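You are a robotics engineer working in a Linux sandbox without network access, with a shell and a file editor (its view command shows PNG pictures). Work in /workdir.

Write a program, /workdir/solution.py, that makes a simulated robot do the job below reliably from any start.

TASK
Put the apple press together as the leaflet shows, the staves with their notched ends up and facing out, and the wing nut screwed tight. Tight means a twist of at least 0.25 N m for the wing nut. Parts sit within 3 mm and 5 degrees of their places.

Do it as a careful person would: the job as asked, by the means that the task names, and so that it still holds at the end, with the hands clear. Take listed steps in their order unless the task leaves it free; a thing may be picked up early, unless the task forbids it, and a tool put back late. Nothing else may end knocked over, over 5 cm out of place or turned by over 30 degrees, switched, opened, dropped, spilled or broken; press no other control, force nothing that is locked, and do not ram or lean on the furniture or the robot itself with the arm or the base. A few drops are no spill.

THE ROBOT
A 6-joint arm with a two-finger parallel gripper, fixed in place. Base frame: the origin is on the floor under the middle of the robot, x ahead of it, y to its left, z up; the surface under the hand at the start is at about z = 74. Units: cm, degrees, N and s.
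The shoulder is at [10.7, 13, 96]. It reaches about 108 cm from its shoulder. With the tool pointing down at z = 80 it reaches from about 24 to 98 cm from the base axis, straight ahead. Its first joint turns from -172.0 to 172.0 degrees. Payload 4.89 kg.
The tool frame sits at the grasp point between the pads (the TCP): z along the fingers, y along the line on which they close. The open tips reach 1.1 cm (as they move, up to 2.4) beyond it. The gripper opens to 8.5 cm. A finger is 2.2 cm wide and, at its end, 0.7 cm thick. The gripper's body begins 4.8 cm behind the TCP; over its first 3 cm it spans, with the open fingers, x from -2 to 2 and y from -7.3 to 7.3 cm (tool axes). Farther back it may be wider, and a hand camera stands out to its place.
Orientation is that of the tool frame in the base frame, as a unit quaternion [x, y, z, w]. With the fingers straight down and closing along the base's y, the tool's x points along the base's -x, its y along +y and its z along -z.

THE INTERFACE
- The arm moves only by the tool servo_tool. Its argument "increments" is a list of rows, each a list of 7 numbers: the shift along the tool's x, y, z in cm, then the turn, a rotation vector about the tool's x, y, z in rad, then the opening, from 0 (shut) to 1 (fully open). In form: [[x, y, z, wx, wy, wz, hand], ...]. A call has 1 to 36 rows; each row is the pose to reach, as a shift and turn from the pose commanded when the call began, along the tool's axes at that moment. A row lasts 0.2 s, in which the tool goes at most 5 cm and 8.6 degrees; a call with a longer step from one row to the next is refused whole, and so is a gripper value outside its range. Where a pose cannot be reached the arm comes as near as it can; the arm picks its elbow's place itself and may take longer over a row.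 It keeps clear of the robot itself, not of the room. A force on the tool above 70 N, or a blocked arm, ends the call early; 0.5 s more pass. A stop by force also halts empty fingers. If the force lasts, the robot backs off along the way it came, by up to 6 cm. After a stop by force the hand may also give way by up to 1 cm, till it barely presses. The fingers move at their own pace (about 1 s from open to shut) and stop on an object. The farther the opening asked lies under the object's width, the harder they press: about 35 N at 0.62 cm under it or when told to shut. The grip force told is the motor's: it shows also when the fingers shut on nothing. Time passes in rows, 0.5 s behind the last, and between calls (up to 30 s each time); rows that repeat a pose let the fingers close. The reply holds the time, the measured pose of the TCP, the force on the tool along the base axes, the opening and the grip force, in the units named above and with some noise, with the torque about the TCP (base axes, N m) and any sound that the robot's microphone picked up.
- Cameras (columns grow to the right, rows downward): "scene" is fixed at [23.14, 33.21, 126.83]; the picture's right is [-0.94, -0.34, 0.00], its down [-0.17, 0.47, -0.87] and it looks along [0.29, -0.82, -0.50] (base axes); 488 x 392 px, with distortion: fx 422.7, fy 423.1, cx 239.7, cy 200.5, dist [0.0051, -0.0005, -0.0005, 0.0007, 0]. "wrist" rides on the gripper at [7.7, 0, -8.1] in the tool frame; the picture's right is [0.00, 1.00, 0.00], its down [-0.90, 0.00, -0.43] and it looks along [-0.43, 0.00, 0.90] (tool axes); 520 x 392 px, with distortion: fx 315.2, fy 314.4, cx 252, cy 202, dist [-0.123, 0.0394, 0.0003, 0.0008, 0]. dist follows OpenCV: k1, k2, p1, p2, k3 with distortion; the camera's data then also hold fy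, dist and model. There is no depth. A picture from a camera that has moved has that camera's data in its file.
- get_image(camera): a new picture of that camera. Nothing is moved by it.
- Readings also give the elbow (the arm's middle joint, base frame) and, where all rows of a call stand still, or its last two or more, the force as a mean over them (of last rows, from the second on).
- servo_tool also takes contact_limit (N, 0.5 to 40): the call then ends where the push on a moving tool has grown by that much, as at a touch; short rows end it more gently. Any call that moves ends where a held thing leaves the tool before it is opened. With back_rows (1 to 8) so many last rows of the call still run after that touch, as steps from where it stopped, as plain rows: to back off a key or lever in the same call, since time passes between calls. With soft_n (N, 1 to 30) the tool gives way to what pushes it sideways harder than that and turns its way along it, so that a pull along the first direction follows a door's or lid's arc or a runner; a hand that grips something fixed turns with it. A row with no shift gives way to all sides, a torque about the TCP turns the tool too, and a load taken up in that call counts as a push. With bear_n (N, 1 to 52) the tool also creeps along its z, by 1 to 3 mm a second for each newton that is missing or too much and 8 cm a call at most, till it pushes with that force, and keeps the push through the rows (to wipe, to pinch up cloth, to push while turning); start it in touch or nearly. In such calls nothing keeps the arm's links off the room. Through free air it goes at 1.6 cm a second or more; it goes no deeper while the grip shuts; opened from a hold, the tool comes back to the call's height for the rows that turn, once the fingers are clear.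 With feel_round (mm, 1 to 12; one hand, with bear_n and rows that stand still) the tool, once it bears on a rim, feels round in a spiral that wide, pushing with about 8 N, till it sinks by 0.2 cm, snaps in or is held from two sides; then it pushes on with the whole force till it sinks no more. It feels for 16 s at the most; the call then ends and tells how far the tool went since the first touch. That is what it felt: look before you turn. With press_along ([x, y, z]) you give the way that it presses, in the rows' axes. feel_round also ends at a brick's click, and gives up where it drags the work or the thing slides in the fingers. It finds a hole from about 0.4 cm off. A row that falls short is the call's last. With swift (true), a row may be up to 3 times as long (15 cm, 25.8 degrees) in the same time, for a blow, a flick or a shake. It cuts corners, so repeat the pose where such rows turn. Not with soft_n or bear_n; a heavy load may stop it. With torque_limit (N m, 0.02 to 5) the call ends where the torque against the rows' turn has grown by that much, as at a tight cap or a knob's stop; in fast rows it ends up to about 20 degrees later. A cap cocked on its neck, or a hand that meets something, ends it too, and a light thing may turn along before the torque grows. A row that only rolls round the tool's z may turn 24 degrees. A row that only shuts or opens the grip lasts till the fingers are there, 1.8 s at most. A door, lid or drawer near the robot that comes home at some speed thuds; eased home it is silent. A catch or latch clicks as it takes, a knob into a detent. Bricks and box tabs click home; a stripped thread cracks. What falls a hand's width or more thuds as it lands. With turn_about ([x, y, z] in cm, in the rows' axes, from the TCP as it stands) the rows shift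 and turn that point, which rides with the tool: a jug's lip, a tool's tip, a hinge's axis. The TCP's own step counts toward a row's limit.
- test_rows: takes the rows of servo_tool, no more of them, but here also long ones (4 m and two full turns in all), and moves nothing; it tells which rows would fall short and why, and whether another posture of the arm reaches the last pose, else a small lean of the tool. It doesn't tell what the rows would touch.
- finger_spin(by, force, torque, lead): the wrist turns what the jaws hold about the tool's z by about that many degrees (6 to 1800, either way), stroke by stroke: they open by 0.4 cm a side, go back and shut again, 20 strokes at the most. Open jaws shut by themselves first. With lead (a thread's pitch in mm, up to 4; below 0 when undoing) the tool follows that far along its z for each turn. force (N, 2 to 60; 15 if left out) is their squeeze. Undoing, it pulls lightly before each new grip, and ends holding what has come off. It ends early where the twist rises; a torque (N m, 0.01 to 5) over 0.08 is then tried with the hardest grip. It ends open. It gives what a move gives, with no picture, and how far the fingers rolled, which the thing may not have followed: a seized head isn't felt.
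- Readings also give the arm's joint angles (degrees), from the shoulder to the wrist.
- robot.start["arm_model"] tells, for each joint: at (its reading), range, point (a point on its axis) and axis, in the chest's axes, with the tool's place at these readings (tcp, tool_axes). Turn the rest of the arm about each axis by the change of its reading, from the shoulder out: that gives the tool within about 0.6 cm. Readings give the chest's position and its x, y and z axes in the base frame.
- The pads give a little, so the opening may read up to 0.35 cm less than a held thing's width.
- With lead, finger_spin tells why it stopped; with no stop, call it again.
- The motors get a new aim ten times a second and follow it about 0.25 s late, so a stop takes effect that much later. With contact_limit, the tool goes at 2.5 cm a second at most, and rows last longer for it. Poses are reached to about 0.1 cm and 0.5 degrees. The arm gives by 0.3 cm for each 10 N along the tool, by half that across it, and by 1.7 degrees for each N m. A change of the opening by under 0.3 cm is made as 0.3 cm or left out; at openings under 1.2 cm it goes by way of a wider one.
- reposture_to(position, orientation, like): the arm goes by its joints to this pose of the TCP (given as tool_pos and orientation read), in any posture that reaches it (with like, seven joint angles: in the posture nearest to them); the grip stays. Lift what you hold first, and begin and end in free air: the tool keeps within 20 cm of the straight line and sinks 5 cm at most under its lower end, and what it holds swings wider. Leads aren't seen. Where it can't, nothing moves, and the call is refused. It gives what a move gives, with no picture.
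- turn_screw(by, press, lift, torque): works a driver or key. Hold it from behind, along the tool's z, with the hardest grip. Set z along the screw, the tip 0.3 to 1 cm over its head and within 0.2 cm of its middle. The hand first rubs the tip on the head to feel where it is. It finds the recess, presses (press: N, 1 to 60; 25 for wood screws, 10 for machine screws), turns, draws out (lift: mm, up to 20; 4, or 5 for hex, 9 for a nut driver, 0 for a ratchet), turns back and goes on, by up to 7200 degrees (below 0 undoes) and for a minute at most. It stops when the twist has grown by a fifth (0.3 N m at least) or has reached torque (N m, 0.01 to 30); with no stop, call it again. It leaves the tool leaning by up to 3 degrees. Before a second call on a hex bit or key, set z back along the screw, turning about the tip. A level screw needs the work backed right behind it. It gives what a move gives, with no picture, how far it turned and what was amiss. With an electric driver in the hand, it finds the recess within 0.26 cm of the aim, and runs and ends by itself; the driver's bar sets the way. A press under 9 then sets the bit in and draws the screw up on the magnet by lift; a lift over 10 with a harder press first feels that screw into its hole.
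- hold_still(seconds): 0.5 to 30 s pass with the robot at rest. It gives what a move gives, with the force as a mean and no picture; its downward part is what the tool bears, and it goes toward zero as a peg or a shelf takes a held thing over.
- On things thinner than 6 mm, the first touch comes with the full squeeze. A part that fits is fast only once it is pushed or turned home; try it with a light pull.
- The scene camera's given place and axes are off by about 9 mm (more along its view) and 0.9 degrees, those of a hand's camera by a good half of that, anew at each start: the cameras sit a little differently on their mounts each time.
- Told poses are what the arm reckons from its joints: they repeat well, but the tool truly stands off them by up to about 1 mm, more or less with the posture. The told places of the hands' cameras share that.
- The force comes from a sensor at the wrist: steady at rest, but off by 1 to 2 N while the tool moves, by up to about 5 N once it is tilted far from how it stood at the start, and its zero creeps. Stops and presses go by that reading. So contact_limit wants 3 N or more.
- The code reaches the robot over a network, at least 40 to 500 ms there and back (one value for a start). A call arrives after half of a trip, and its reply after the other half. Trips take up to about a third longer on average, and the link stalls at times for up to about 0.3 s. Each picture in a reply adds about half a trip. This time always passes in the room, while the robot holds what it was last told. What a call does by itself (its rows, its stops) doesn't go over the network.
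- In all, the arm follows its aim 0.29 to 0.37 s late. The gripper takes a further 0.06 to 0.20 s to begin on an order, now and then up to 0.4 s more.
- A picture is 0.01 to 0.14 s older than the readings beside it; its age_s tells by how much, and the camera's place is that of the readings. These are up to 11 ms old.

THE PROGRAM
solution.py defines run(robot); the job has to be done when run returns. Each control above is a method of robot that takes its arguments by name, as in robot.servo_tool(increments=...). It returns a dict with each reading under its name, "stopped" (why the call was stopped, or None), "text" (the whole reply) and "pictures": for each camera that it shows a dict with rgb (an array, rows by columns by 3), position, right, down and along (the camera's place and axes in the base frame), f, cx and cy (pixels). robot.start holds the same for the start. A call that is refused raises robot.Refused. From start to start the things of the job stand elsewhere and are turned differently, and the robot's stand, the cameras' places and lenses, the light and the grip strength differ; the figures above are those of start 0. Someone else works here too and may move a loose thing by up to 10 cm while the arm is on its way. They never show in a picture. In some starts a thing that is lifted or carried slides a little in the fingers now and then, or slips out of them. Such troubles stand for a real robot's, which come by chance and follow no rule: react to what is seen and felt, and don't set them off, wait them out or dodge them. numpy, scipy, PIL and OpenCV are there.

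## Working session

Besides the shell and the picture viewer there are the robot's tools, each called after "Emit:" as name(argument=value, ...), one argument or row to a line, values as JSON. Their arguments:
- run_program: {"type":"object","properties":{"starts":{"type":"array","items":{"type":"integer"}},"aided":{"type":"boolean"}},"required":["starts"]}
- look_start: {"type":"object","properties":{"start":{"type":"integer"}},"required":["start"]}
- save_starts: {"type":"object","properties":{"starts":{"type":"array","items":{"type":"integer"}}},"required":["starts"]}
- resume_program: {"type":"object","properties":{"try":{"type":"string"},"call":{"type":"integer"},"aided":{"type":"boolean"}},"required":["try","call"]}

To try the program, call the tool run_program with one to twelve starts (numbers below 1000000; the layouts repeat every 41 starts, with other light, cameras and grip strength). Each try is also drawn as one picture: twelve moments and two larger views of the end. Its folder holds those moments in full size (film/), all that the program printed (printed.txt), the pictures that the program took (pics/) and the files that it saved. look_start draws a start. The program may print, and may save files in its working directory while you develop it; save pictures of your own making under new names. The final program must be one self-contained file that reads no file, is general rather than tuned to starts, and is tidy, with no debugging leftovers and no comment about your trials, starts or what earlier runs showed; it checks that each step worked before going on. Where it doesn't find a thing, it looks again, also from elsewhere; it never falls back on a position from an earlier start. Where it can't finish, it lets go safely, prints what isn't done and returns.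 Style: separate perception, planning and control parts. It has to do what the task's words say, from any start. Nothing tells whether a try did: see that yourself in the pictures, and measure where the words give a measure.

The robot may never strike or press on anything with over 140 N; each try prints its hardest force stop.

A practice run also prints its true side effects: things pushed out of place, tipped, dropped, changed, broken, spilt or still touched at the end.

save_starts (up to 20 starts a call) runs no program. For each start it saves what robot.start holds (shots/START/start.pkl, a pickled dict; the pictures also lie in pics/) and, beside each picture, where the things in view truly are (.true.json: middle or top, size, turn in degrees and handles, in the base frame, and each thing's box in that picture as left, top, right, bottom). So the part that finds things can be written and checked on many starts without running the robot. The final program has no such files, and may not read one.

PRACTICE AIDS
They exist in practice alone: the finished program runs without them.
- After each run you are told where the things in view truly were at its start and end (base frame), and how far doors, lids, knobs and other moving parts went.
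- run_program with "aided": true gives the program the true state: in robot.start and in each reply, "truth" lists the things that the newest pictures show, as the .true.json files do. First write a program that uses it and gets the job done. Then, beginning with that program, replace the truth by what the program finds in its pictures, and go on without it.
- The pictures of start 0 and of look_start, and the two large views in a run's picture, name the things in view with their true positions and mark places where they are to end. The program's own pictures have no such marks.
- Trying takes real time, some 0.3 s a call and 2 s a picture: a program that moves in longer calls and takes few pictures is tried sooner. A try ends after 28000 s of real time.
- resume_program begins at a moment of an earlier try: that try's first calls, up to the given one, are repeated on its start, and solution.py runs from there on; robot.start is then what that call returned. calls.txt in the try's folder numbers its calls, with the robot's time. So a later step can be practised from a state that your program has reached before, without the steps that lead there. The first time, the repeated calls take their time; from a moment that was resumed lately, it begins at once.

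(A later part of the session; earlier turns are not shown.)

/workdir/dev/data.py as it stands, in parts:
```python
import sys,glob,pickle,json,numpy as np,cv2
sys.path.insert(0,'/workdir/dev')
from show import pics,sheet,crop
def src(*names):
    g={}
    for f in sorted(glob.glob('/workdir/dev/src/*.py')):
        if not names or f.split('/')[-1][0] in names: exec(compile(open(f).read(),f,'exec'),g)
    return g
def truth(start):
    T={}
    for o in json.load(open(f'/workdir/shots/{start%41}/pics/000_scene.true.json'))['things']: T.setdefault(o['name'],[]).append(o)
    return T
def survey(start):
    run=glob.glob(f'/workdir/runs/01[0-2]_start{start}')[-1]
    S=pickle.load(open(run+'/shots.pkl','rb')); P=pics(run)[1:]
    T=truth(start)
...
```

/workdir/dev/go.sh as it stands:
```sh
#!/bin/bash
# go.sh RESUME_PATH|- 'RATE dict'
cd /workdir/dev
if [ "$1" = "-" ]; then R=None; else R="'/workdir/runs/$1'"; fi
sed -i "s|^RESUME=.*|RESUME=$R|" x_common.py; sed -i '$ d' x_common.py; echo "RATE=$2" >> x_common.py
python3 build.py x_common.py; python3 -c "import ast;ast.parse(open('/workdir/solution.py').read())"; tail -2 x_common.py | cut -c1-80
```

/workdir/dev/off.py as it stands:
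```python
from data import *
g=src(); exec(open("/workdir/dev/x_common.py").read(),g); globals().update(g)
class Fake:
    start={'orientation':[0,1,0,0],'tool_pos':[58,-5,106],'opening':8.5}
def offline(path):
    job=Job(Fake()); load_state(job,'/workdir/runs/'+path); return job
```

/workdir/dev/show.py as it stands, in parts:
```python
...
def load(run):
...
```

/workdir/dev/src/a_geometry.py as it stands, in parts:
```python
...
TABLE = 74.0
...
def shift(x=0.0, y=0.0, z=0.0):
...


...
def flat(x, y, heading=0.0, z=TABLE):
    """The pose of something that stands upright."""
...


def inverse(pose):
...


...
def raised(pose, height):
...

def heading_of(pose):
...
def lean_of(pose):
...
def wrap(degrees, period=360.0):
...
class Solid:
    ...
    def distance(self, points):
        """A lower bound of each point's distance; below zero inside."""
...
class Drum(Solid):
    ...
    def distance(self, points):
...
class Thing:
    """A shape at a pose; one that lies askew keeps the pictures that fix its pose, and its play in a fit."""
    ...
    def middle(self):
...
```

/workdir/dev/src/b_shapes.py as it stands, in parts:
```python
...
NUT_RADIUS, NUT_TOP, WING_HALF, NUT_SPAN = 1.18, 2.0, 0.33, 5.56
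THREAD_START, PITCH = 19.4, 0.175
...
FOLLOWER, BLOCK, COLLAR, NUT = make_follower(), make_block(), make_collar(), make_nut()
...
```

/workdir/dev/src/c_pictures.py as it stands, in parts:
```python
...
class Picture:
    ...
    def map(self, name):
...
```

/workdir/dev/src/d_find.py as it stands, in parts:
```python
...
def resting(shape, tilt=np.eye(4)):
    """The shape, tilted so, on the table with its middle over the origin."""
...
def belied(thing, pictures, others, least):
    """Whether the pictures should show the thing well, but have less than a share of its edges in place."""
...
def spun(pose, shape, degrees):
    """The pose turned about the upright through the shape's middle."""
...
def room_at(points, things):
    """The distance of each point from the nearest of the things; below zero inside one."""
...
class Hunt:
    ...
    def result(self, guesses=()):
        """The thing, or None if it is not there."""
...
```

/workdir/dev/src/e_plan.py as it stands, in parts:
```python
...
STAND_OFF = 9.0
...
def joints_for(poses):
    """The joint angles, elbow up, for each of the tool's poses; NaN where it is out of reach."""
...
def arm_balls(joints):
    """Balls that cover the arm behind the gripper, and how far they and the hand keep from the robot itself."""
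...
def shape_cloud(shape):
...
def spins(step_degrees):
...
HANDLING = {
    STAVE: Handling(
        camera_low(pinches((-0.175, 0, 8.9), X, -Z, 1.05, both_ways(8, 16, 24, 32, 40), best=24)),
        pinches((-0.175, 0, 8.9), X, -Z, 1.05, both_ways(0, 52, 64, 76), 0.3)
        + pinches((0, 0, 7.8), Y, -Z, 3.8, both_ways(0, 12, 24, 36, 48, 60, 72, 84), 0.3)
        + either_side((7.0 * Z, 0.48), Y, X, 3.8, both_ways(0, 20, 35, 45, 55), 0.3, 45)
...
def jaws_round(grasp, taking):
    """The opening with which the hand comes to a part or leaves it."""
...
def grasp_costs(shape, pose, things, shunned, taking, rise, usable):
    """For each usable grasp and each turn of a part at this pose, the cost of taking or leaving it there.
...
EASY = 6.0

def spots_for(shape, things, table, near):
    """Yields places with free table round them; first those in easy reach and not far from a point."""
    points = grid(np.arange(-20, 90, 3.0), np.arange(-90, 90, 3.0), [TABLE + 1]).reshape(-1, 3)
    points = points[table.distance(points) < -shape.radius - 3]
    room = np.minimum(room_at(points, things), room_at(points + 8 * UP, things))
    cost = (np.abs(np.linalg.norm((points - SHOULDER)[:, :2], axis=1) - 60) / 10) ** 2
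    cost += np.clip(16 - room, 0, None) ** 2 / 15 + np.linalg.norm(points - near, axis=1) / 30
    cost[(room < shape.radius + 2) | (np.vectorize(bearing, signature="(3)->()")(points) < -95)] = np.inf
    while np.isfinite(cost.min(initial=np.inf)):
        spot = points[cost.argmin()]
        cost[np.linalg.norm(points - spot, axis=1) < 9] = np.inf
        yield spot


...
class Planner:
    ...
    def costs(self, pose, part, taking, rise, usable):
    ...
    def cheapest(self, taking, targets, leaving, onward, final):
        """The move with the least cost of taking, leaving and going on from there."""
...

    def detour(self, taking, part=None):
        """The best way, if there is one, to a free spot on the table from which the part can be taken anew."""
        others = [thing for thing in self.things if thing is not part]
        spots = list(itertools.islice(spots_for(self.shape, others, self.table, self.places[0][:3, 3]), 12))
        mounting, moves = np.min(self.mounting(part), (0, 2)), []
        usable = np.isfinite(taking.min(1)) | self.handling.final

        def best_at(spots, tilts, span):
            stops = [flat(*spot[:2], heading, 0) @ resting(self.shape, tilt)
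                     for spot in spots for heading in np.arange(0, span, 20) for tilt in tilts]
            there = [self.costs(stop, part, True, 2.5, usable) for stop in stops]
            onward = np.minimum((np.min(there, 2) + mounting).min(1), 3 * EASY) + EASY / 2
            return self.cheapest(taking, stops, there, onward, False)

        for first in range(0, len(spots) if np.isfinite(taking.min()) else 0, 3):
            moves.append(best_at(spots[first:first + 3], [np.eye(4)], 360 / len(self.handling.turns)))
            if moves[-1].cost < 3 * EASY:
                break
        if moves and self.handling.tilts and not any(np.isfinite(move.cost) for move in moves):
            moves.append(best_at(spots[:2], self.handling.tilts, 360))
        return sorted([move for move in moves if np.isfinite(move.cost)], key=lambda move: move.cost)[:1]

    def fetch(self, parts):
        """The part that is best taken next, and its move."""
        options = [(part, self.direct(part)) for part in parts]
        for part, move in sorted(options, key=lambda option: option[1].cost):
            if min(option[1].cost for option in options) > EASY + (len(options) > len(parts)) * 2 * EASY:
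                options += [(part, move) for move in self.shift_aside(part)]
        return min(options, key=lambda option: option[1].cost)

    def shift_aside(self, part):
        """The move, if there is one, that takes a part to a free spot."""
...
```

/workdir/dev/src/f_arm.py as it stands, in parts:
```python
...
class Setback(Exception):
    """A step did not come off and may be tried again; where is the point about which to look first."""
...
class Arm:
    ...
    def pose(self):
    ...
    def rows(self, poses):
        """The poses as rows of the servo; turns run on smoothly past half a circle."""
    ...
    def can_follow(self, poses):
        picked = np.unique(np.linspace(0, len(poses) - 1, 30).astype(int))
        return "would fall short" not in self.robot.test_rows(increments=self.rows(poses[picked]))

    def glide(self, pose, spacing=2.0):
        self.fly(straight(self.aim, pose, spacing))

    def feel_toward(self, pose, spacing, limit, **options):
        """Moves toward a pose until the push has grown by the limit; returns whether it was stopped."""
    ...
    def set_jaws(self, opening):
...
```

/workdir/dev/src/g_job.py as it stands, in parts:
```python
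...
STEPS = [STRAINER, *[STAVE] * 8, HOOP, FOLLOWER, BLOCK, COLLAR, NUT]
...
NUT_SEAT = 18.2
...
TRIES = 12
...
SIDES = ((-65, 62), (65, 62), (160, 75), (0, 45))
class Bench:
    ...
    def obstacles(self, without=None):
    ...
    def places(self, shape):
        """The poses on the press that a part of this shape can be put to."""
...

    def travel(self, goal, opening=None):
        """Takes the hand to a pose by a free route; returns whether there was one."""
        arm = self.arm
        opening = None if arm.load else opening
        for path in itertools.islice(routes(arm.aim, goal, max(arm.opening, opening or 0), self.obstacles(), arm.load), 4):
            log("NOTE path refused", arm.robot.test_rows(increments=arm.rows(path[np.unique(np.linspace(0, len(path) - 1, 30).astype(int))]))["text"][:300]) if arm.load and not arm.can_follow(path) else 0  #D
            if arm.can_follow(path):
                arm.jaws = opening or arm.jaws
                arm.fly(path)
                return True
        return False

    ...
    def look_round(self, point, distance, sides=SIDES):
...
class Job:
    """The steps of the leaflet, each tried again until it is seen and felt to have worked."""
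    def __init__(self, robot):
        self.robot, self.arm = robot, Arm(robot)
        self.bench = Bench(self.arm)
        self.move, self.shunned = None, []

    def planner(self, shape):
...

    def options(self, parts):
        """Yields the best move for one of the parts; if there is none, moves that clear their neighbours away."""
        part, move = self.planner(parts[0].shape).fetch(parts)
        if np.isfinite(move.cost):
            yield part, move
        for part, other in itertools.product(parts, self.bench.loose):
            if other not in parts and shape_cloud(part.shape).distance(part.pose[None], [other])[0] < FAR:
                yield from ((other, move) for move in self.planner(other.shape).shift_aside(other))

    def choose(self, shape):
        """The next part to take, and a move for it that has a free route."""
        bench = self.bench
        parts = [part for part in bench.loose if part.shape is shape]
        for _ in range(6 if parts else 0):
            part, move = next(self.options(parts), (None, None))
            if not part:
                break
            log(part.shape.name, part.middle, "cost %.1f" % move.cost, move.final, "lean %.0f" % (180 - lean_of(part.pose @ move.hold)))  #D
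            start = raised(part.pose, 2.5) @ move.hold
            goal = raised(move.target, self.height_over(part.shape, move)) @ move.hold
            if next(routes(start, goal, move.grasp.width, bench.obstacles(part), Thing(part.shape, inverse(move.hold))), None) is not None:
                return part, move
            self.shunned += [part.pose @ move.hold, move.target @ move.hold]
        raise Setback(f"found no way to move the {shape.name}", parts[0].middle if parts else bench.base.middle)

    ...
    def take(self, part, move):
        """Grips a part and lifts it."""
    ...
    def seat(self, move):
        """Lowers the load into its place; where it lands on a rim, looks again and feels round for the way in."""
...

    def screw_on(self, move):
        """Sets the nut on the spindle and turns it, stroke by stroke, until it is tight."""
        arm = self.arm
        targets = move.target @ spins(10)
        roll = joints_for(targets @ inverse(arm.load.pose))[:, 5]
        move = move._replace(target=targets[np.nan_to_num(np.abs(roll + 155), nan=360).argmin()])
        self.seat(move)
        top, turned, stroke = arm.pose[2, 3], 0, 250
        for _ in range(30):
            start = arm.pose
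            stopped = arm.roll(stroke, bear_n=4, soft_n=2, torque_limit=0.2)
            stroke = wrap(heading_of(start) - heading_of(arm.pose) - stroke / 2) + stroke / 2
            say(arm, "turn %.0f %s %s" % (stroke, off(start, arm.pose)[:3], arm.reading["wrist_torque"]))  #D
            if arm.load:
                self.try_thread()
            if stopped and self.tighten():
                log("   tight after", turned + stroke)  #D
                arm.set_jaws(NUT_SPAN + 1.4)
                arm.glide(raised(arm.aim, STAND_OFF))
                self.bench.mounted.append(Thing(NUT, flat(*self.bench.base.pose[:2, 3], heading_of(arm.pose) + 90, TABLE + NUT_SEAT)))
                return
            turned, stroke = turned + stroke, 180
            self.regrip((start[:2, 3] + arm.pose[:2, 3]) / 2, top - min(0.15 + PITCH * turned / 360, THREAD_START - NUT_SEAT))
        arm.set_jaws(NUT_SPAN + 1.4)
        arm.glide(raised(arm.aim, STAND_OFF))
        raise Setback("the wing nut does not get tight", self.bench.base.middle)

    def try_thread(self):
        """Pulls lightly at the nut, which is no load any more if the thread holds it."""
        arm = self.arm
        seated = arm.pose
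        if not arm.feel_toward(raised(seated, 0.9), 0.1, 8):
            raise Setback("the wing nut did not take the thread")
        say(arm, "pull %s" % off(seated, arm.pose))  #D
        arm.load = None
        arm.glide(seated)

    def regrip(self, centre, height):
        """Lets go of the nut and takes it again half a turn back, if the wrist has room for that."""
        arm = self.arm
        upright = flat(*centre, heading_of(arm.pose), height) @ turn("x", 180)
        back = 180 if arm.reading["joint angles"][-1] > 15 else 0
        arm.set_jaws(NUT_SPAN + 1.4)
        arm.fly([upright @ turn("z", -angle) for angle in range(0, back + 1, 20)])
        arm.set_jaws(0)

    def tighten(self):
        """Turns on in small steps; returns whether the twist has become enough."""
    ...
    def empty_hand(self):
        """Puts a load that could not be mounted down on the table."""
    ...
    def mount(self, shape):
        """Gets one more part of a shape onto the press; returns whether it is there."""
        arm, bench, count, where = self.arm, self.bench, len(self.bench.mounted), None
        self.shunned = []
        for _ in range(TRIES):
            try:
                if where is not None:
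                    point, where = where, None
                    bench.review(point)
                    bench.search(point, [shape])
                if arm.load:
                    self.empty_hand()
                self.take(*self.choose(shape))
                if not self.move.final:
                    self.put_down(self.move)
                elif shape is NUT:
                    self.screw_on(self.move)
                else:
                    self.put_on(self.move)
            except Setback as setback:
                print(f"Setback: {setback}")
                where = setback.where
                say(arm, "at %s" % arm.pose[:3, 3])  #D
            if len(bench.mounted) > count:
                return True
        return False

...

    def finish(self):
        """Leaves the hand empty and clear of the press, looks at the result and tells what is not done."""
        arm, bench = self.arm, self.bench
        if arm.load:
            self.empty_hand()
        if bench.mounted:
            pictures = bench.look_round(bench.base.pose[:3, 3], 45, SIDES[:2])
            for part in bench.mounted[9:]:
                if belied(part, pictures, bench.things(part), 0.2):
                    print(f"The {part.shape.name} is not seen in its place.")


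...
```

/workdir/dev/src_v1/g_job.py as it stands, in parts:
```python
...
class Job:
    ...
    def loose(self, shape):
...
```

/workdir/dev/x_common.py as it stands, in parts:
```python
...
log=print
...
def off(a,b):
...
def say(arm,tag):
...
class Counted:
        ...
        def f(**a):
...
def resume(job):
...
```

```bash
cd /workdir/dev; ls ../runs/029_start26/*.pkl | tr '\n' ' '; grep -n "follower" ../runs/029_start26/printed.txt | head -5; timeout 500 python3 t14.py 26; cat > t23.py <<'E'
import sys,time
exec(open('off.py').read())
job=offline(sys.argv[1]); b=job.bench
sh=STEPS[len(b.mounted)]
parts=[p for p in b.loose if p.shape is sh]; print([p.middle for p in parts])
pl=job.planner(sh)
for name,things in (('all',b.obstacles()),('noclutter',b.things()),('none',[])):
    pl.things=things
    c=pl.costs(parts[0].pose,parts[0],True,2.5,pl.every); print(name,c.min(1))
print([ (t.shape.name,t.middle) for t in b.scenery], b.clutter[0].shape.distance(parts[0].middle[None]))
E
python3 t23.py 029_start26/state_341.pkl
```

```text
../runs/029_start26/held_0189_3.pkl ../runs/029_start26/held_0310_6.pkl ../runs/029_start26/held_0345_7.pkl ../runs/029_start26/held_0383_8.pkl ../runs/029_start26/held_0420_9.pkl ../runs/029_start26/held_0466_10.pkl ../runs/029_start26/held_0504_11.pkl ../runs/029_start26/held_0550_12.pkl ../runs/029_start26/held_0581_13.pkl ../runs/029_start26/held_0624_14.pkl ../runs/029_start26/hunt_0130_1.pkl ../runs/029_start26/hunt_0157_2.pkl ../runs/029_start26/hunt_0240_4.pkl ../runs/029_start26/hunt_0273_5.pkl ../runs/029_start26/state_153.pkl ../runs/029_start26/state_175.pkl ../runs/029_start26/state_201.pkl ../runs/029_start26/state_227.pkl ../runs/029_start26/state_250.pkl ../runs/029_start26/state_276.pkl ../runs/029_start26/state_319.pkl ../runs/029_start26/state_341.pkl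 ../runs/029_start26/state_37.pkl ../runs/029_start26/state_70.pkl ../runs/029_start26/state_93.pkl 6:    support follower 0.99 of 335
179:Setback: found no way to move the follower
181:    support follower 0.99 of 545
182:Setback: found no way to move the follower
184:    support follower 0.99 of 544
26 2.0/37 0.5/40 0.5/39 0.5/40 1.3/32 1.3/32 1.7/24 1.7/24 1.9/24 1.8/11 H9.5/54 1.2/28 0.6/0 2.6/0 H4.7/29 0.0/0 10s
[array([ 90.02, -67.1 ,  78.55])]
all [inf inf inf inf inf inf inf inf inf inf inf inf inf inf inf inf inf inf inf inf inf inf inf inf inf inf inf inf inf inf inf inf inf inf inf inf inf inf inf inf inf inf
 inf inf inf inf inf inf inf inf inf inf inf inf inf inf inf inf inf inf inf inf inf inf]
noclutter [inf inf inf inf inf inf inf inf inf inf inf inf inf inf inf inf inf inf inf inf inf inf inf inf inf inf inf inf inf inf inf inf inf inf inf inf inf inf inf inf inf inf
 inf inf inf inf inf inf inf inf inf inf inf inf inf inf inf inf inf inf inf inf inf inf]
none [ inf  inf  inf  inf  inf  inf  inf  inf 0.98 1.41  inf  inf  inf  inf  inf  inf 2.14 2.65 2.76 3.98 5.25 7.43  inf  inf  inf  inf  inf  inf  inf  inf  inf  inf  inf
  inf  inf  inf  inf  inf  inf  inf 1.98 2.41  inf  inf  inf  inf  inf  inf 3.14 3.65 3.76 4.98 6.25 8.43  inf  inf  inf  inf  inf  inf  inf  inf  inf  inf]
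[('leaflet', array([101.31, -33.57,  87.65])), ('stave holder', array([ 70.93, -13.12,  75.25]))] [18.04]
```

```bash
cd /workdir/dev; cat >> t23.py <<'E'
for t in b.things():
    if t is parts[0]: continue
    pl.things=[t]; c=pl.costs(parts[0].pose,parts[0],True,2.5,pl.every); print(t.shape.name,t.middle,np.isfinite(c).sum(),c.min())
E
python3 t23.py 029_start26/state_341.pkl | tail -16; grep -n "H9\|follow" t7.py | head
```

```text
base [ 65.36 -40.1   83.95] 8 1.1568679588515978
strainer [ 66.44 -40.11  78.15] 28 0.9837429251873757
stave [ 70.77 -44.39  82.5 ] 16 1.3185842149008553
stave [ 62.19 -35.8   82.5 ] 30 0.9837429251873757
stave [ 70.78 -35.8   82.5 ] 25 0.9837429251873757
stave [ 62.19 -44.39  82.5 ] 14 1.1568679588515978
stave [ 66.48 -46.17  82.5 ] 14 1.2732790677111248
stave [ 66.48 -34.03  82.5 ] 27 0.9837429251873757
stave [ 72.55 -40.1   82.5 ] 21 1.1568679588515978
stave [ 60.41 -40.1   82.5 ] 23 0.9837429251873757
hoop [ 66.48 -40.1   86.46] 0 inf
block [ 60.03 -19.36  75.17] 30 0.9837429251873757
collar [ 47.31 -28.5   74.59] 30 0.9837429251873757
wing nut [49.94 -3.22 75.16] 30 0.9837429251873757
leaflet [101.31 -33.57  87.65] 30 0.9837429251873757
stave holder [ 70.93 -13.12  75.25] 30 0.9837429251873757
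7:    for n,s in (('steel strainer',STRAINER),('iron hoop',HOOP),('beech follower',FOLLOWER),('pressing block',BLOCK),('brass collar',COLLAR),('stave holder',HOLDER)):
```

View /workdir/runs/029_start26/film.png

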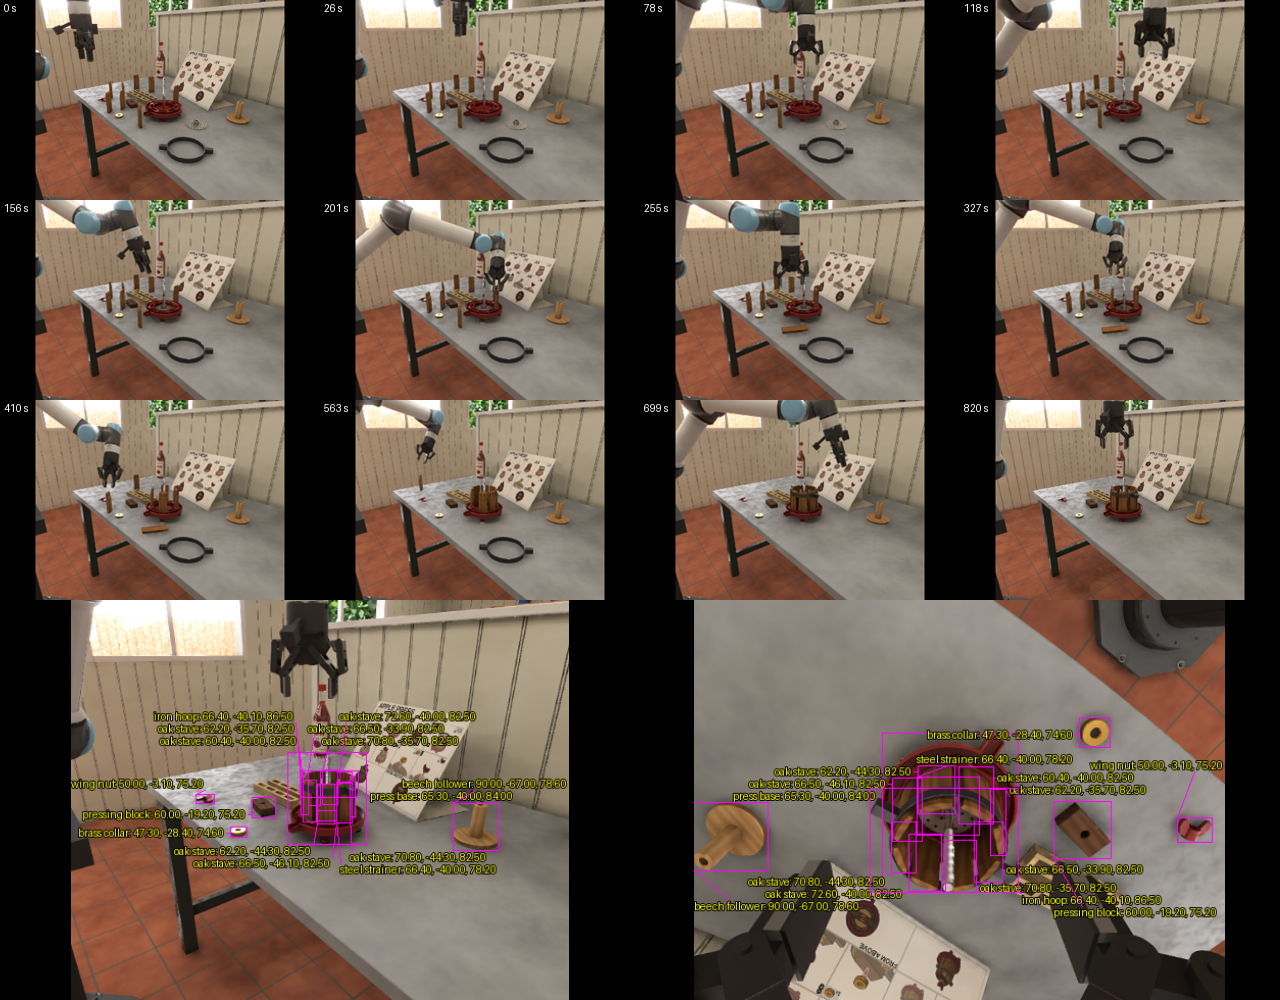

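```bash
cd /workdir/dev; cat > t24.py <<'E'
import sys,time
exec(open('off.py').read())
job=offline(sys.argv[1]); b=job.bench
sh=STEPS[len(b.mounted)]
part=[p for p in b.loose if p.shape is sh][0]
pl=job.planner(sh); pl.things=[]
c=pl.costs(part.pose,part,True,2.5,pl.every); H=HANDLING[sh]
for k,j in np.argwhere(np.isfinite(c))[:15]:
    tool=part.pose@H.turns[j]@H.grasps[k].pose; out=[]
    for P in (tool,tool@shift(z=-4.5),tool@shift(z=-9),raised(tool,2.5),raised(tool,6)):
        q=joints_for(P[None])
        if np.isnan(q).any(): out.append('nan'); continue
        balls,radii,least=arm_balls(q); d=room_at(balls[0],b.things(part))-radii
        out.append('%d:%.1f'%(d.argmin(),d.min()))
    print(k,j,'%.0f'%(180-lean_of(tool)),joints_for(tool[None])[0].round(),out)
E
python3 t24.py 029_start26/state_341.pkl; cat t7.py | head -30
```

```text
8 2 52 [-44.  91.   7. 149. 100.   8.] ['20:-1.9', '19:0.2', '20:-1.9', '20:0.1', '19:3.4']
8 3 52 [-47.  85.  19. 156.  85.  -4.] ['19:-1.6', '20:0.1', '20:-0.6', '19:0.5', '20:3.3']
8 4 52 [-50.  86.  17. 152.  71. -16.] ['20:-1.2', '19:1.1', '20:3.2', '20:0.8', '20:3.6']
9 4 52 [-50.  86.  17. 152.  71. 164.] ['20:-1.2', '19:1.1', '20:3.2', '20:0.8', '20:3.6']
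16 2 55 [-43.  91.  10. 155. 100.   7.] ['20:-2.2', '19:-2.4', '20:-2.3', '20:-1.8', '20:1.0']
16 3 55 [-47.  86.  21. 161.  85.  -4.] ['20:-1.8', '20:-2.5', '20:-0.8', '20:-1.8', '20:1.4']
16 4 55 [-50.  87.  18. 157.  70. -15.] ['20:-1.2', '20:-1.5', '20:1.1', '20:-1.2', '20:1.9']
17 4 55 [-50.  87.  18. 157.  70. 165.] ['20:-1.2', '20:-1.5', '20:1.1', '20:-1.2', '20:1.9']
18 2 65 [-43.  95.   9. 168. 101.   5.] ['20:-2.8', '19:-5.2', '18:-4.5', '20:-2.8', '20:-2.8']
18 3 65 [-47.  89.  21. 175.  84.  -3.] ['20:-2.5', '20:-5.5', '20:-4.2', '20:-2.5', '20:-2.4']
18 4 65 [-51.  90.  18. 171.  67. -11.] ['20:-1.0', '20:-2.0', '22:0.2', '20:-1.0', '20:-1.0']
19 4 65 [-51.  90.  18. 171.  67. 169.] ['20:-1.0', '20:-2.0', '22:0.2', '20:-1.0', '20:-1.0']
20 3 72 [-47.  94.  16. 182.  84.  -2.] ['20:-3.9', '20:-5.5', '22:-4.5', '20:-2.4', '20:-2.5']
20 4 72 [-51.  96.  11. 177.  66.  -9.] ['20:-0.5', '20:-1.8', '20:-1.0', '20:-0.6', '20:-0.6']
21 4 72 [-51.  96.  11. 177.  66. 171.] ['20:-0.5', '20:-1.8', '20:-1.0', '20:-0.6', '20:-0.6']
from t_dims import *
import time
def true_things(T):
    R=[]
    def tp(o,dy=0): return flat(*o['centre'][:2],o['yaw']+dy)
    for o in T.get('oak stave',[]): R.append(Thing(STAVE,tp(o,-90)))
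    for n,s in (('steel strainer',STRAINER),('iron hoop',HOOP),('beech follower',FOLLOWER),('pressing block',BLOCK),('brass collar',COLLAR),('stave holder',HOLDER)):
        if n in T: R.append(Thing(s,tp(T[n][0])))
    if 'wing nut' in T: o=T['wing nut'][0]; R.append(Thing(NUT,flat(*o['centre'][:2],o['yaw'],75.2)@turn('x',90)@shift(z=-1.7)))
    return [Thing(BASE,true_base(T))]+R
if __name__=='__main__':
    q=np.array([[-20.07,3.42,98.14,101.58,90,-20.07],[30,40,60,120,70,50]]); P,_=arm_at(q); print(P[0],joints_for(P))
    t=time.time(); c=hand_cloud(3.5); print(c.points.shape,time.time()-t)
    things=true_things(truth(0)); base=things[0]
    for th in things[1:]:
        if th.shape not in HANDLING: continue
        t=time.time(); h=HANDLING[th.shape]
        c=grasp_costs(th.shape,th.pose,[o for o in things if o is not th],True,3,np.ones(len(h.grasps),bool))
        print(th.shape.name,th.pose[:2,3],c.shape,np.isfinite(c).sum(),c[h.final].min(1).round(1),round(time.time()-t,2))
```

```bash
cd /workdir/dev; python3 - <<'E'
p='src/g_job.py'; s=open(p).read()
s=s.replace('''    def travel(self, goal, opening=None):''','''    def built_up(self, shape):
        """The fixed things, with the press as it will stand by the time the last part of a shape is taken."""
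        last = len(STEPS) - 1 - STEPS[::-1].index(shape)
        later = [Thing(kind, place) for kind in set(STEPS[len(self.mounted):last]) for place in self.places(kind)]
        return [self.base, *self.mounted, *later, *self.scenery, *self.clutter]

    def travel(self, goal, opening=None):''')
s=s.replace('''    def options(self, parts):
        """Yields the best move for one of the parts; if there is none, moves that clear their neighbours away."""
        part, move''','''    def options(self, parts, foresight):
        """Yields the moves that could come next, the most urgent first.

        With foresight, parts that the growing press would cut off are fetched nearer.  Then comes the best
        move for one of the parts whose turn it is, and last the moves that clear their neighbours away.
        """
        for part in self.bench.loose if foresight else ():
            if cut_off(part, self.bench.built_up(part.shape)):
                log("NOTE cut off", part.shape.name)  #D
                yield from ((part, move) for move in self.planner(part.shape).shift_aside(part))
        part, move''')
s=s.replace('''    def choose(self, shape):''','''    def choose(self, shape, foresight):''')
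s=s.replace('''next(self.options(parts), (None, None))''','''next(self.options(parts, foresight), (None, None))''')
s=s.replace('''        for _ in range(TRIES):
            try:''','''        for attempt in range(TRIES):
            try:''')
s=s.replace('''self.take(*self.choose(shape))''','''self.take(*self.choose(shape, attempt < 3))''')
open(p,'w').write(s)
p='src/e_plan.py'; s=open(p).read()
s=s.replace('''def spots_for(''','''def cut_off(part, things):
    """Whether the things leave no easy way to take a part."""
    every = np.ones(len(HANDLING[part.shape].grasps), bool)
    return grasp_costs(part.shape, part.pose, things, (), True, 2.5, every).min() > EASY


def spots_for(''')
open(p,'w').write(s)
E
cat > t25.py <<'E'
"""planner sim from the first state of each run: t25.py [noise] [layouts]"""
import sys,time,glob,re,io,contextlib
exec(open('off.py').read())
def first_states():
    S={}
    for d in sorted(glob.glob('/workdir/runs/0[2-9]*_start*')):
        if int(d.split('/')[-1][:3])<23: continue
        st=sorted(glob.glob(d+'/state_*.pkl'),key=lambda f:int(re.findall(r'\d+',f)[-1]))
        if st and not pickle.load(open(st[0],'rb'))['mounted']: S.setdefault(int(d.split('start')[1])%41,st[0][len('/workdir/runs/'):])
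    return S
def sim(arg):
    s,path,noise,seed=arg
    job=offline(path); b=job.bench; out=[]; t0=time.time(); rng=np.random.default_rng([s,seed])
    for shape in STEPS:
        job.shunned=[]; moved=False
        for attempt in range(5):
            try:
                with contextlib.redirect_stdout(io.StringIO()) as f: part,move=job.choose(shape,attempt<3)
            except Setback: out.append('INF(%s %s)'%(shape.name,[p.middle[:2].round() for p in b.loose if p.shape is shape])); break
            if noise and not moved and rng.random()<0.3:
                moved=True
                for _ in range(30):
                    a=rng.random()*6.28; P=shift(*noise*np.array([np.cos(a),np.sin(a),0]))@spun(part.pose,part.shape,rng.normal()*20)
                    if shape_cloud(part.shape).distance(P[None],b.obstacles(part))[0]>1.5 and b.table.distance(P[:3,3])<-part.shape.radius: part.pose=P; out.append('~'); break
                continue
            out.append('%s%s%.0f'%('CUT' if 'cut off' in f.getvalue() else '','' if move.final else 'H'+part.shape.name[:2],move.cost))
            part.pose=move.target
            if move.final: b.loose.remove(part); b.mounted.append(part); break
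        else: out.append('LOOP'); break
        if out[-1].startswith('INF'): break
    print(s,' '.join(out),'%.0fs'%(time.time()-t0),flush=True)
if __name__=='__main__':
    from multiprocessing import Pool
    S=first_states(); L=[int(a) for a in sys.argv[3:]] or sorted(S)
    Pool(2).map(sim,[(s,S[s],float(sys.argv[1]),int(sys.argv[2])) for s in L],1)
E
OMP_NUM_THREADS=1 timeout 560 python3 t25.py 0 0
```

```text
1 2 0 0 0 1 2 2 2 2 2 1 1 3 Hwi4 0 36s
2 2 0 0 0 0 2 2 2 3 2 1 1 3 Hwi22 Hwi3 0 44s
3 2 0 0 0 1 2 2 3 3 2 1 1 3 Hwi3 0 39s
4 2 0 0 0 1 1 2 2 2 2 1 1 3 Hwi4 0 38s
5 2 0 0 0 2 2 2 2 Hst5 2 2 1 1 3 Hwi4 0 38s
6 2 0 0 0 0 2 2 2 4 2 1 1 3 Hwi3 0 36s
7 2 0 0 0 1 2 3 4 2 2 2 1 4 Hwi3 0 32s
8 2 0 0 0 1 1 2 2 4 2 1 1 3 Hwi22 Hwi3 0 45s
9 2 0 0 0 1 2 2 2 2 2 1 1 3 Hwi3 0 38s
10 2 0 0 0 0 2 2 2 2 3 1 1 3 Hwi3 0 31s
11 2 0 0 0 0 2 2 2 2 2 1 1 3 Hwi3 0 33s
12 2 0 0 0 1 2 2 2 2 2 3 1 3 Hwi3 0 32s
13 2 0 0 0 1 1 2 2 3 2 1 1 3 Hwi3 0 34s
14 2 0 0 0 1 2 1 2 2 2 1 2 3 Hwi3 0 34s
16 2 0 0 0 1 1 2 2 2 2 1 2 3 Hwi3 0 38s
15 2 0 0 1 1 1 3 4 Hst5 2 2 1 1 3 Hwi4 0 51s
17 2 0 0 0 1 1 2 2 2 2 1 1 3 Hwi3 0 36s
18 2 0 0 1 1 2 2 2 3 2 1 1 3 Hwi21 Hwi3 0 41s
20 2 0 0 0 1 1 2 2 2 2 1 1 3 Hwi5 0 36s
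19 2 0 0 0 0 2 2 2 3 2 1 1 3 Hwi22 Hwi3 0 49s
21 2 0 0 0 1 1 2 2 Hst5 2 2 1 1 3 Hwi3 0 38s
22 2 0 0 0 1 2 2 2 2 2 1 1 3 Hwi3 0 41s
23 2 0 0 0 1 1 2 2 Hst5 2 2 1 1 3 Hwi21 Hwi3 0 55s
24 2 0 0 0 0 2 2 2 2 2 1 1 3 Hwi21 Hwi21 Hwi5 0 50s
25 2 0 0 0 1 2 2 2 2 2 1 1 3 Hwi3 0 37s
26 CUTHfo6 2 0 0 0 0 2 2 2 2 2 1 1 3 Hwi5 0 42s
```

```bash
cd /workdir/dev; python3 - <<'E'
p='src/e_plan.py'; s=open(p).read()
a=s.index('    def detour('); b=s.index('    def fetch(')
s=s[:a]+'''    def stops(self, spots, tilts, part, usable, finishing):
        """Poses of rest on some spots, the cost of each grasp there, and that of going on from each."""
        span = 360 if tilts else 360 / len(self.handling.turns)
        poses = [flat(*spot[:2], heading, 0) @ resting(self.shape, tilt)
                 for spot in spots for heading in np.arange(0, span, 20) for tilt in tilts or [np.eye(4)]]
        there = [self.costs(pose, part, True, 2.5, usable) for pose in poses]
        return poses, there, np.minimum((np.min(there, 2) + finishing).min(1), 3 * EASY) + EASY / 2

    def detour(self, taking, part=None):
        """The best way, if there is one, to a free spot on the table from which the part can be taken anew.

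        The part is stood upright, or failing that laid down so that it can be stood up or mounted next.
        """
        others = [thing for thing in self.things if thing is not part]
        spots = list(itertools.islice(spots_for(self.shape, others, self.table, self.places[0][:3, 3]), 12))
        if not spots or np.isinf(taking.min()):
            return []
        mounting, moves = np.min(self.mounting(part), (0, 2)), []
        usable = np.isfinite(taking.min(1)) | self.handling.final
        for first in range(0, len(spots), 3):
            moves.append(self.cheapest(taking, *self.stops(spots[first:first + 3], (), part, usable, mounting), False))
            if moves[-1].cost < 3 * EASY:
                break
        if self.handling.tilts and all(np.isinf(move.cost) for move in moves):
            _, there, onward = self.stops(spots[:1], (), part, self.every, mounting)
            finishing = np.minimum(mounting, (np.min(there, 2) + onward[:, None]).min(0))
            lying = self.stops(spots[:2], self.handling.tilts, part, self.every, finishing)
            moves.append(self.cheapest(taking, *lying, False))
        return sorted([move for move in moves if np.isfinite(move.cost)], key=lambda move: move.cost)[:1]

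'''+s[b:]
open(p,'w').write(s)
E
OMP_NUM_THREADS=1 timeout 560 python3 t25.py 0 0 2 8 18 19 23 24; (OMP_NUM_THREADS=1 timeout 3000 python3 t25.py 10 1 > /workdir/v/n1.txt 2>&1 &)
```

```text
2 2 0 0 0 0 2 2 2 3 2 1 1 3 Hwi7 Hwi3 0 46s
8 2 0 0 0 1 1 2 2 4 2 1 1 3 Hwi7 Hwi3 0 48s
18 2 0 0 1 1 2 2 2 3 2 1 1 3 Hwi6 Hwi3 0 44s
19 2 0 0 0 0 2 2 2 3 2 1 1 3 Hwi7 Hwi3 0 48s
24 2 0 0 0 0 2 2 2 2 2 1 1 3 Hwi6 Hwi3 0 50s
23 2 0 0 0 1 1 2 2 Hst5 2 2 1 1 3 Hwi6 Hwi3 0 62s
```

```bash
cd /workdir/dev; python3 - <<'E'
p='src/g_job.py'; s=open(p).read()
a=s.index('    def screw_on('); b=s.index('    def try_thread(')
s=s[:a]+'''    def screw_on(self, move):
        """Sets the nut on the spindle and turns it, stroke by stroke, until it is tight."""
        arm, bench = self.arm, self.bench
        targets = move.target @ spins(10)
        roll = joints_for(targets @ inverse(arm.load.pose))[:, 5]
        self.seat(move._replace(target=targets[np.nan_to_num(np.abs(roll + 155), nan=360).argmin()]))
        top, turned, stroke, tight = arm.pose[2, 3], 0, 250, False
        for _ in range(30):
            start = arm.pose
            stopped = arm.roll(stroke, bear_n=4, soft_n=2, torque_limit=0.2)
            turned += wrap(heading_of(start) - heading_of(arm.pose) - stroke / 2) + stroke / 2
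            say(arm, "turn %.0f %s %s" % (turned, off(start, arm.pose)[:3], arm.reading["wrist_torque"]))  #D
            if arm.load:
                self.try_thread(turned if stopped else 0)
            if stopped and (tight := self.tighten()):
                break
            depth, stroke = min(0.15 + PITCH * turned / 360, THREAD_START - NUT_SEAT), 180
            self.regrip((start[:2, 3] + arm.pose[:2, 3]) / 2, top - depth)
        arm.set_jaws(NUT_SPAN + 1.4)
        arm.glide(raised(arm.aim, STAND_OFF))
        if not tight:
            raise Setback("the wing nut does not get tight", bench.base.middle)
        log("   tight after", turned)  #D
        if abs(0.15 + PITCH * turned / 360 - (THREAD_START - NUT_SEAT)) > 0.3:
            self.doubts.append("The wing nut got tight at another height than that of its seat.")
        bench.mounted.append(Thing(NUT, flat(*bench.base.pose[:2, 3], heading_of(arm.pose) + 90, TABLE + NUT_SEAT)))

    def try_thread(self, bound_after):
        """Pulls lightly at the nut, which is no load any more if the thread holds it.

        A nut that bound after so many degrees of its first stroke sits cocked, and is first turned back.
        """
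        arm = self.arm
        if bound_after:
            arm.roll(-bound_after - 20, soft_n=2)
        seated = arm.pose
        if not arm.feel_toward(raised(seated, 0.9), 0.1, 8):
            raise Setback("the wing nut did not take the thread")
        say(arm, "pull %s" % off(seated, arm.pose))  #D
        arm.load = None
        arm.glide(seated)

'''+s[s.index('    def regrip('):]
s=s.replace('self.move, self.shunned = None, []','self.move, self.shunned, self.doubts = None, [], []')
a=s.index('    def finish(')
s=s[:a]+'''    def let_go(self):
        """Sets the load down on a free spot, or else on whatever is under it."""
        arm = self.arm
        try:
            self.empty_hand()
        except Setback as setback:
            print(f"Setback: {setback}")
        if arm.load:
            arm.feel_toward(raised(arm.aim, TABLE - arm.aim[2, 3]), 0.5, 6)
            arm.load = None
            arm.set_jaws(jaws_round(self.move.grasp, False))
            arm.glide(arm.aim @ shift(z=-STAND_OFF))

    def finish(self):
        """Leaves the hand empty and clear of the press, and looks at the result."""
        bench = self.bench
        if self.arm.load:
            self.let_go()
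        if bench.mounted:
            pictures = bench.look_round(bench.base.pose[:3, 3], 45, SIDES[:2])
            self.doubts += [f"The {part.shape.name} is not seen in its place." for part in bench.mounted
                            if belied(part, pictures, bench.things(part), 0.15)]

    def report(self):
        left = [shape.name for shape in STEPS[len(self.bench.mounted):]]
        lines = self.doubts + ["Not mounted: " + ", ".join(left)] * bool(left)
        return "\\n".join(lines) or "The press is put together and its wing nut is tight."


def run(robot):
    robot = Counted(robot)  #D
    job = Job(robot)
    resume(job)  #D
    for stage in (job.assemble, job.finish):
        try:
            stage()
        except (Setback, robot.Refused) as setback:
            print(f"Setback: {setback}")
    print(job.report())
    print(" " * 1600)  #D
'''
open(p,'w').write(s)
p='src/f_arm.py'; s=open(p).read()
s=s.replace('''        return "would fall short" not in self.robot.test_rows(increments=self.rows(poses[picked]))
''','''        try:
            return "would fall short" not in self.robot.test_rows(increments=self.rows(poses[picked]))
        except self.robot.Refused:
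            return False
''')
open(p,'w').write(s)
E
grep -h "turn 2[0-9][0-9] " ../runs/02[345]*/printed.txt | cut -c1-150 | head -30; cat ../v/n1.txt
```

```text
   turn 250 [ 0.   -0.11 -0.12] [0.1, 0.04, 0.04] t 579.4  [-2.5, -1.3, 2.3] 5.58 
   turn 250 [-0.03  0.06 -0.1 ] [-0.06, -0.31, 0.05] t 754.1  [-1.6, 3.5, 3.8] 5.56 
   turn 250 [ 0.02  0.04 -0.11] [-0.07, 0.11, 0.06] t 708.1  [4.1, 0.3, 1.5] 5.54 
   turn 250 [ 0.   -0.04 -0.1 ] [-0.08, -0.11, 0.05] t 601.6  [-0.7, 0.2, 2.6] 5.56 
   turn 250 [-0.16 -0.11 -0.11] [0.08, 0.06, 0.05] t 658.0  [-2.2, 1.7, 2.3] 5.55 
   turn 250 [-0.04 -0.1  -0.12] [-0.04, -0.08, 0.06] t 708.0  [-0.8, 0.0, 3.2] 5.56 
   turn 250 [-0.01  0.06 -0.12] [-0.03, 0.11, 0.04] t 584.5  [1.3, 0.1, 3.5] 5.57 
   turn 250 [-0.02 -0.09 -0.15] [-0.31, -0.25, 0.09] t 927.9  [-1.3, 1.1, 3.2] 5.57 
   turn 250 [-0.04 -0.1  -0.11] [0.28, 0.19, 0.02] t 666.4  [-2.5, -1.1, 3.0] 5.55 
   turn 250 [-0.02  0.   -0.11] [-0.01, 0.06, 0.05] t 670.5  [-0.5, 0.9, 3.6] 5.56 
   turn 250 [ 0.02  0.   -0.14] [0.04, 0.1, 0.03] t 867.6  [0.9, -0.4, 2.8] 5.56 
   turn 250 [ 0.05 -0.06 -0.13] [0.05, -0.02, 0.05] t 617.3  [-0.3, -3.4, 2.7] 5.58 
   turn 250 [-0.05 -0.08 -0.12] [0.05, 0.01, 0.07] t 625.1  [-3.2, -0.1, 0.5] 5.56 
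   turn 250 [ 0.    0.   -0.11] [0.17, -0.03, 0.05] t 657.3  [0.1, -0.9, 2.6] 5.56 
   turn 250 [ 0.05 -0.07 -0.15] [0.26, 0.06, 0.06] t 978.0  [-0.6, -4.2, 3.5] 5.56 
   turn 250 [ 0.05 -0.06 -0.48] [-0.1, -0.07, 0.04] t 623.9  [-2.9, -0.4, 4.6] 5.58 
   turn 250 [ 0.   -0.01 -0.1 ] [0.05, 0.1, 0.03] t 658.0  [0.8, -0.5, 2.4] 5.57 
   turn 250 [ 0.    0.01 -0.13] [-0.11, -0.11, 0.04] t 604.0  [-0.4, 0.7, 1.1] 5.56 
```

```bash
cd /workdir/dev; python3 - <<'E'
p='src/g_job.py'; s=open(p).read()
s=s.replace('''        top, turned, stroke, tight = arm.pose[2, 3], 0, 250, False
''','''        turned, stroke, tight = 0, 250, False
''')
s=s.replace('''            if arm.load:
                self.try_thread(turned if stopped else 0)
''','''            if arm.load:
                top = arm.pose[2, 3] + PITCH * turned / 360
                self.try_thread(turned if stopped else 0)
''')
open(p,'w').write(s)
E
./go.sh - '{}'
```

```text
    if rng.random()<RATE.get(a.load.shape.name,RATE['*']): FUSE[:]=int(rng.integ
RATE={}
```

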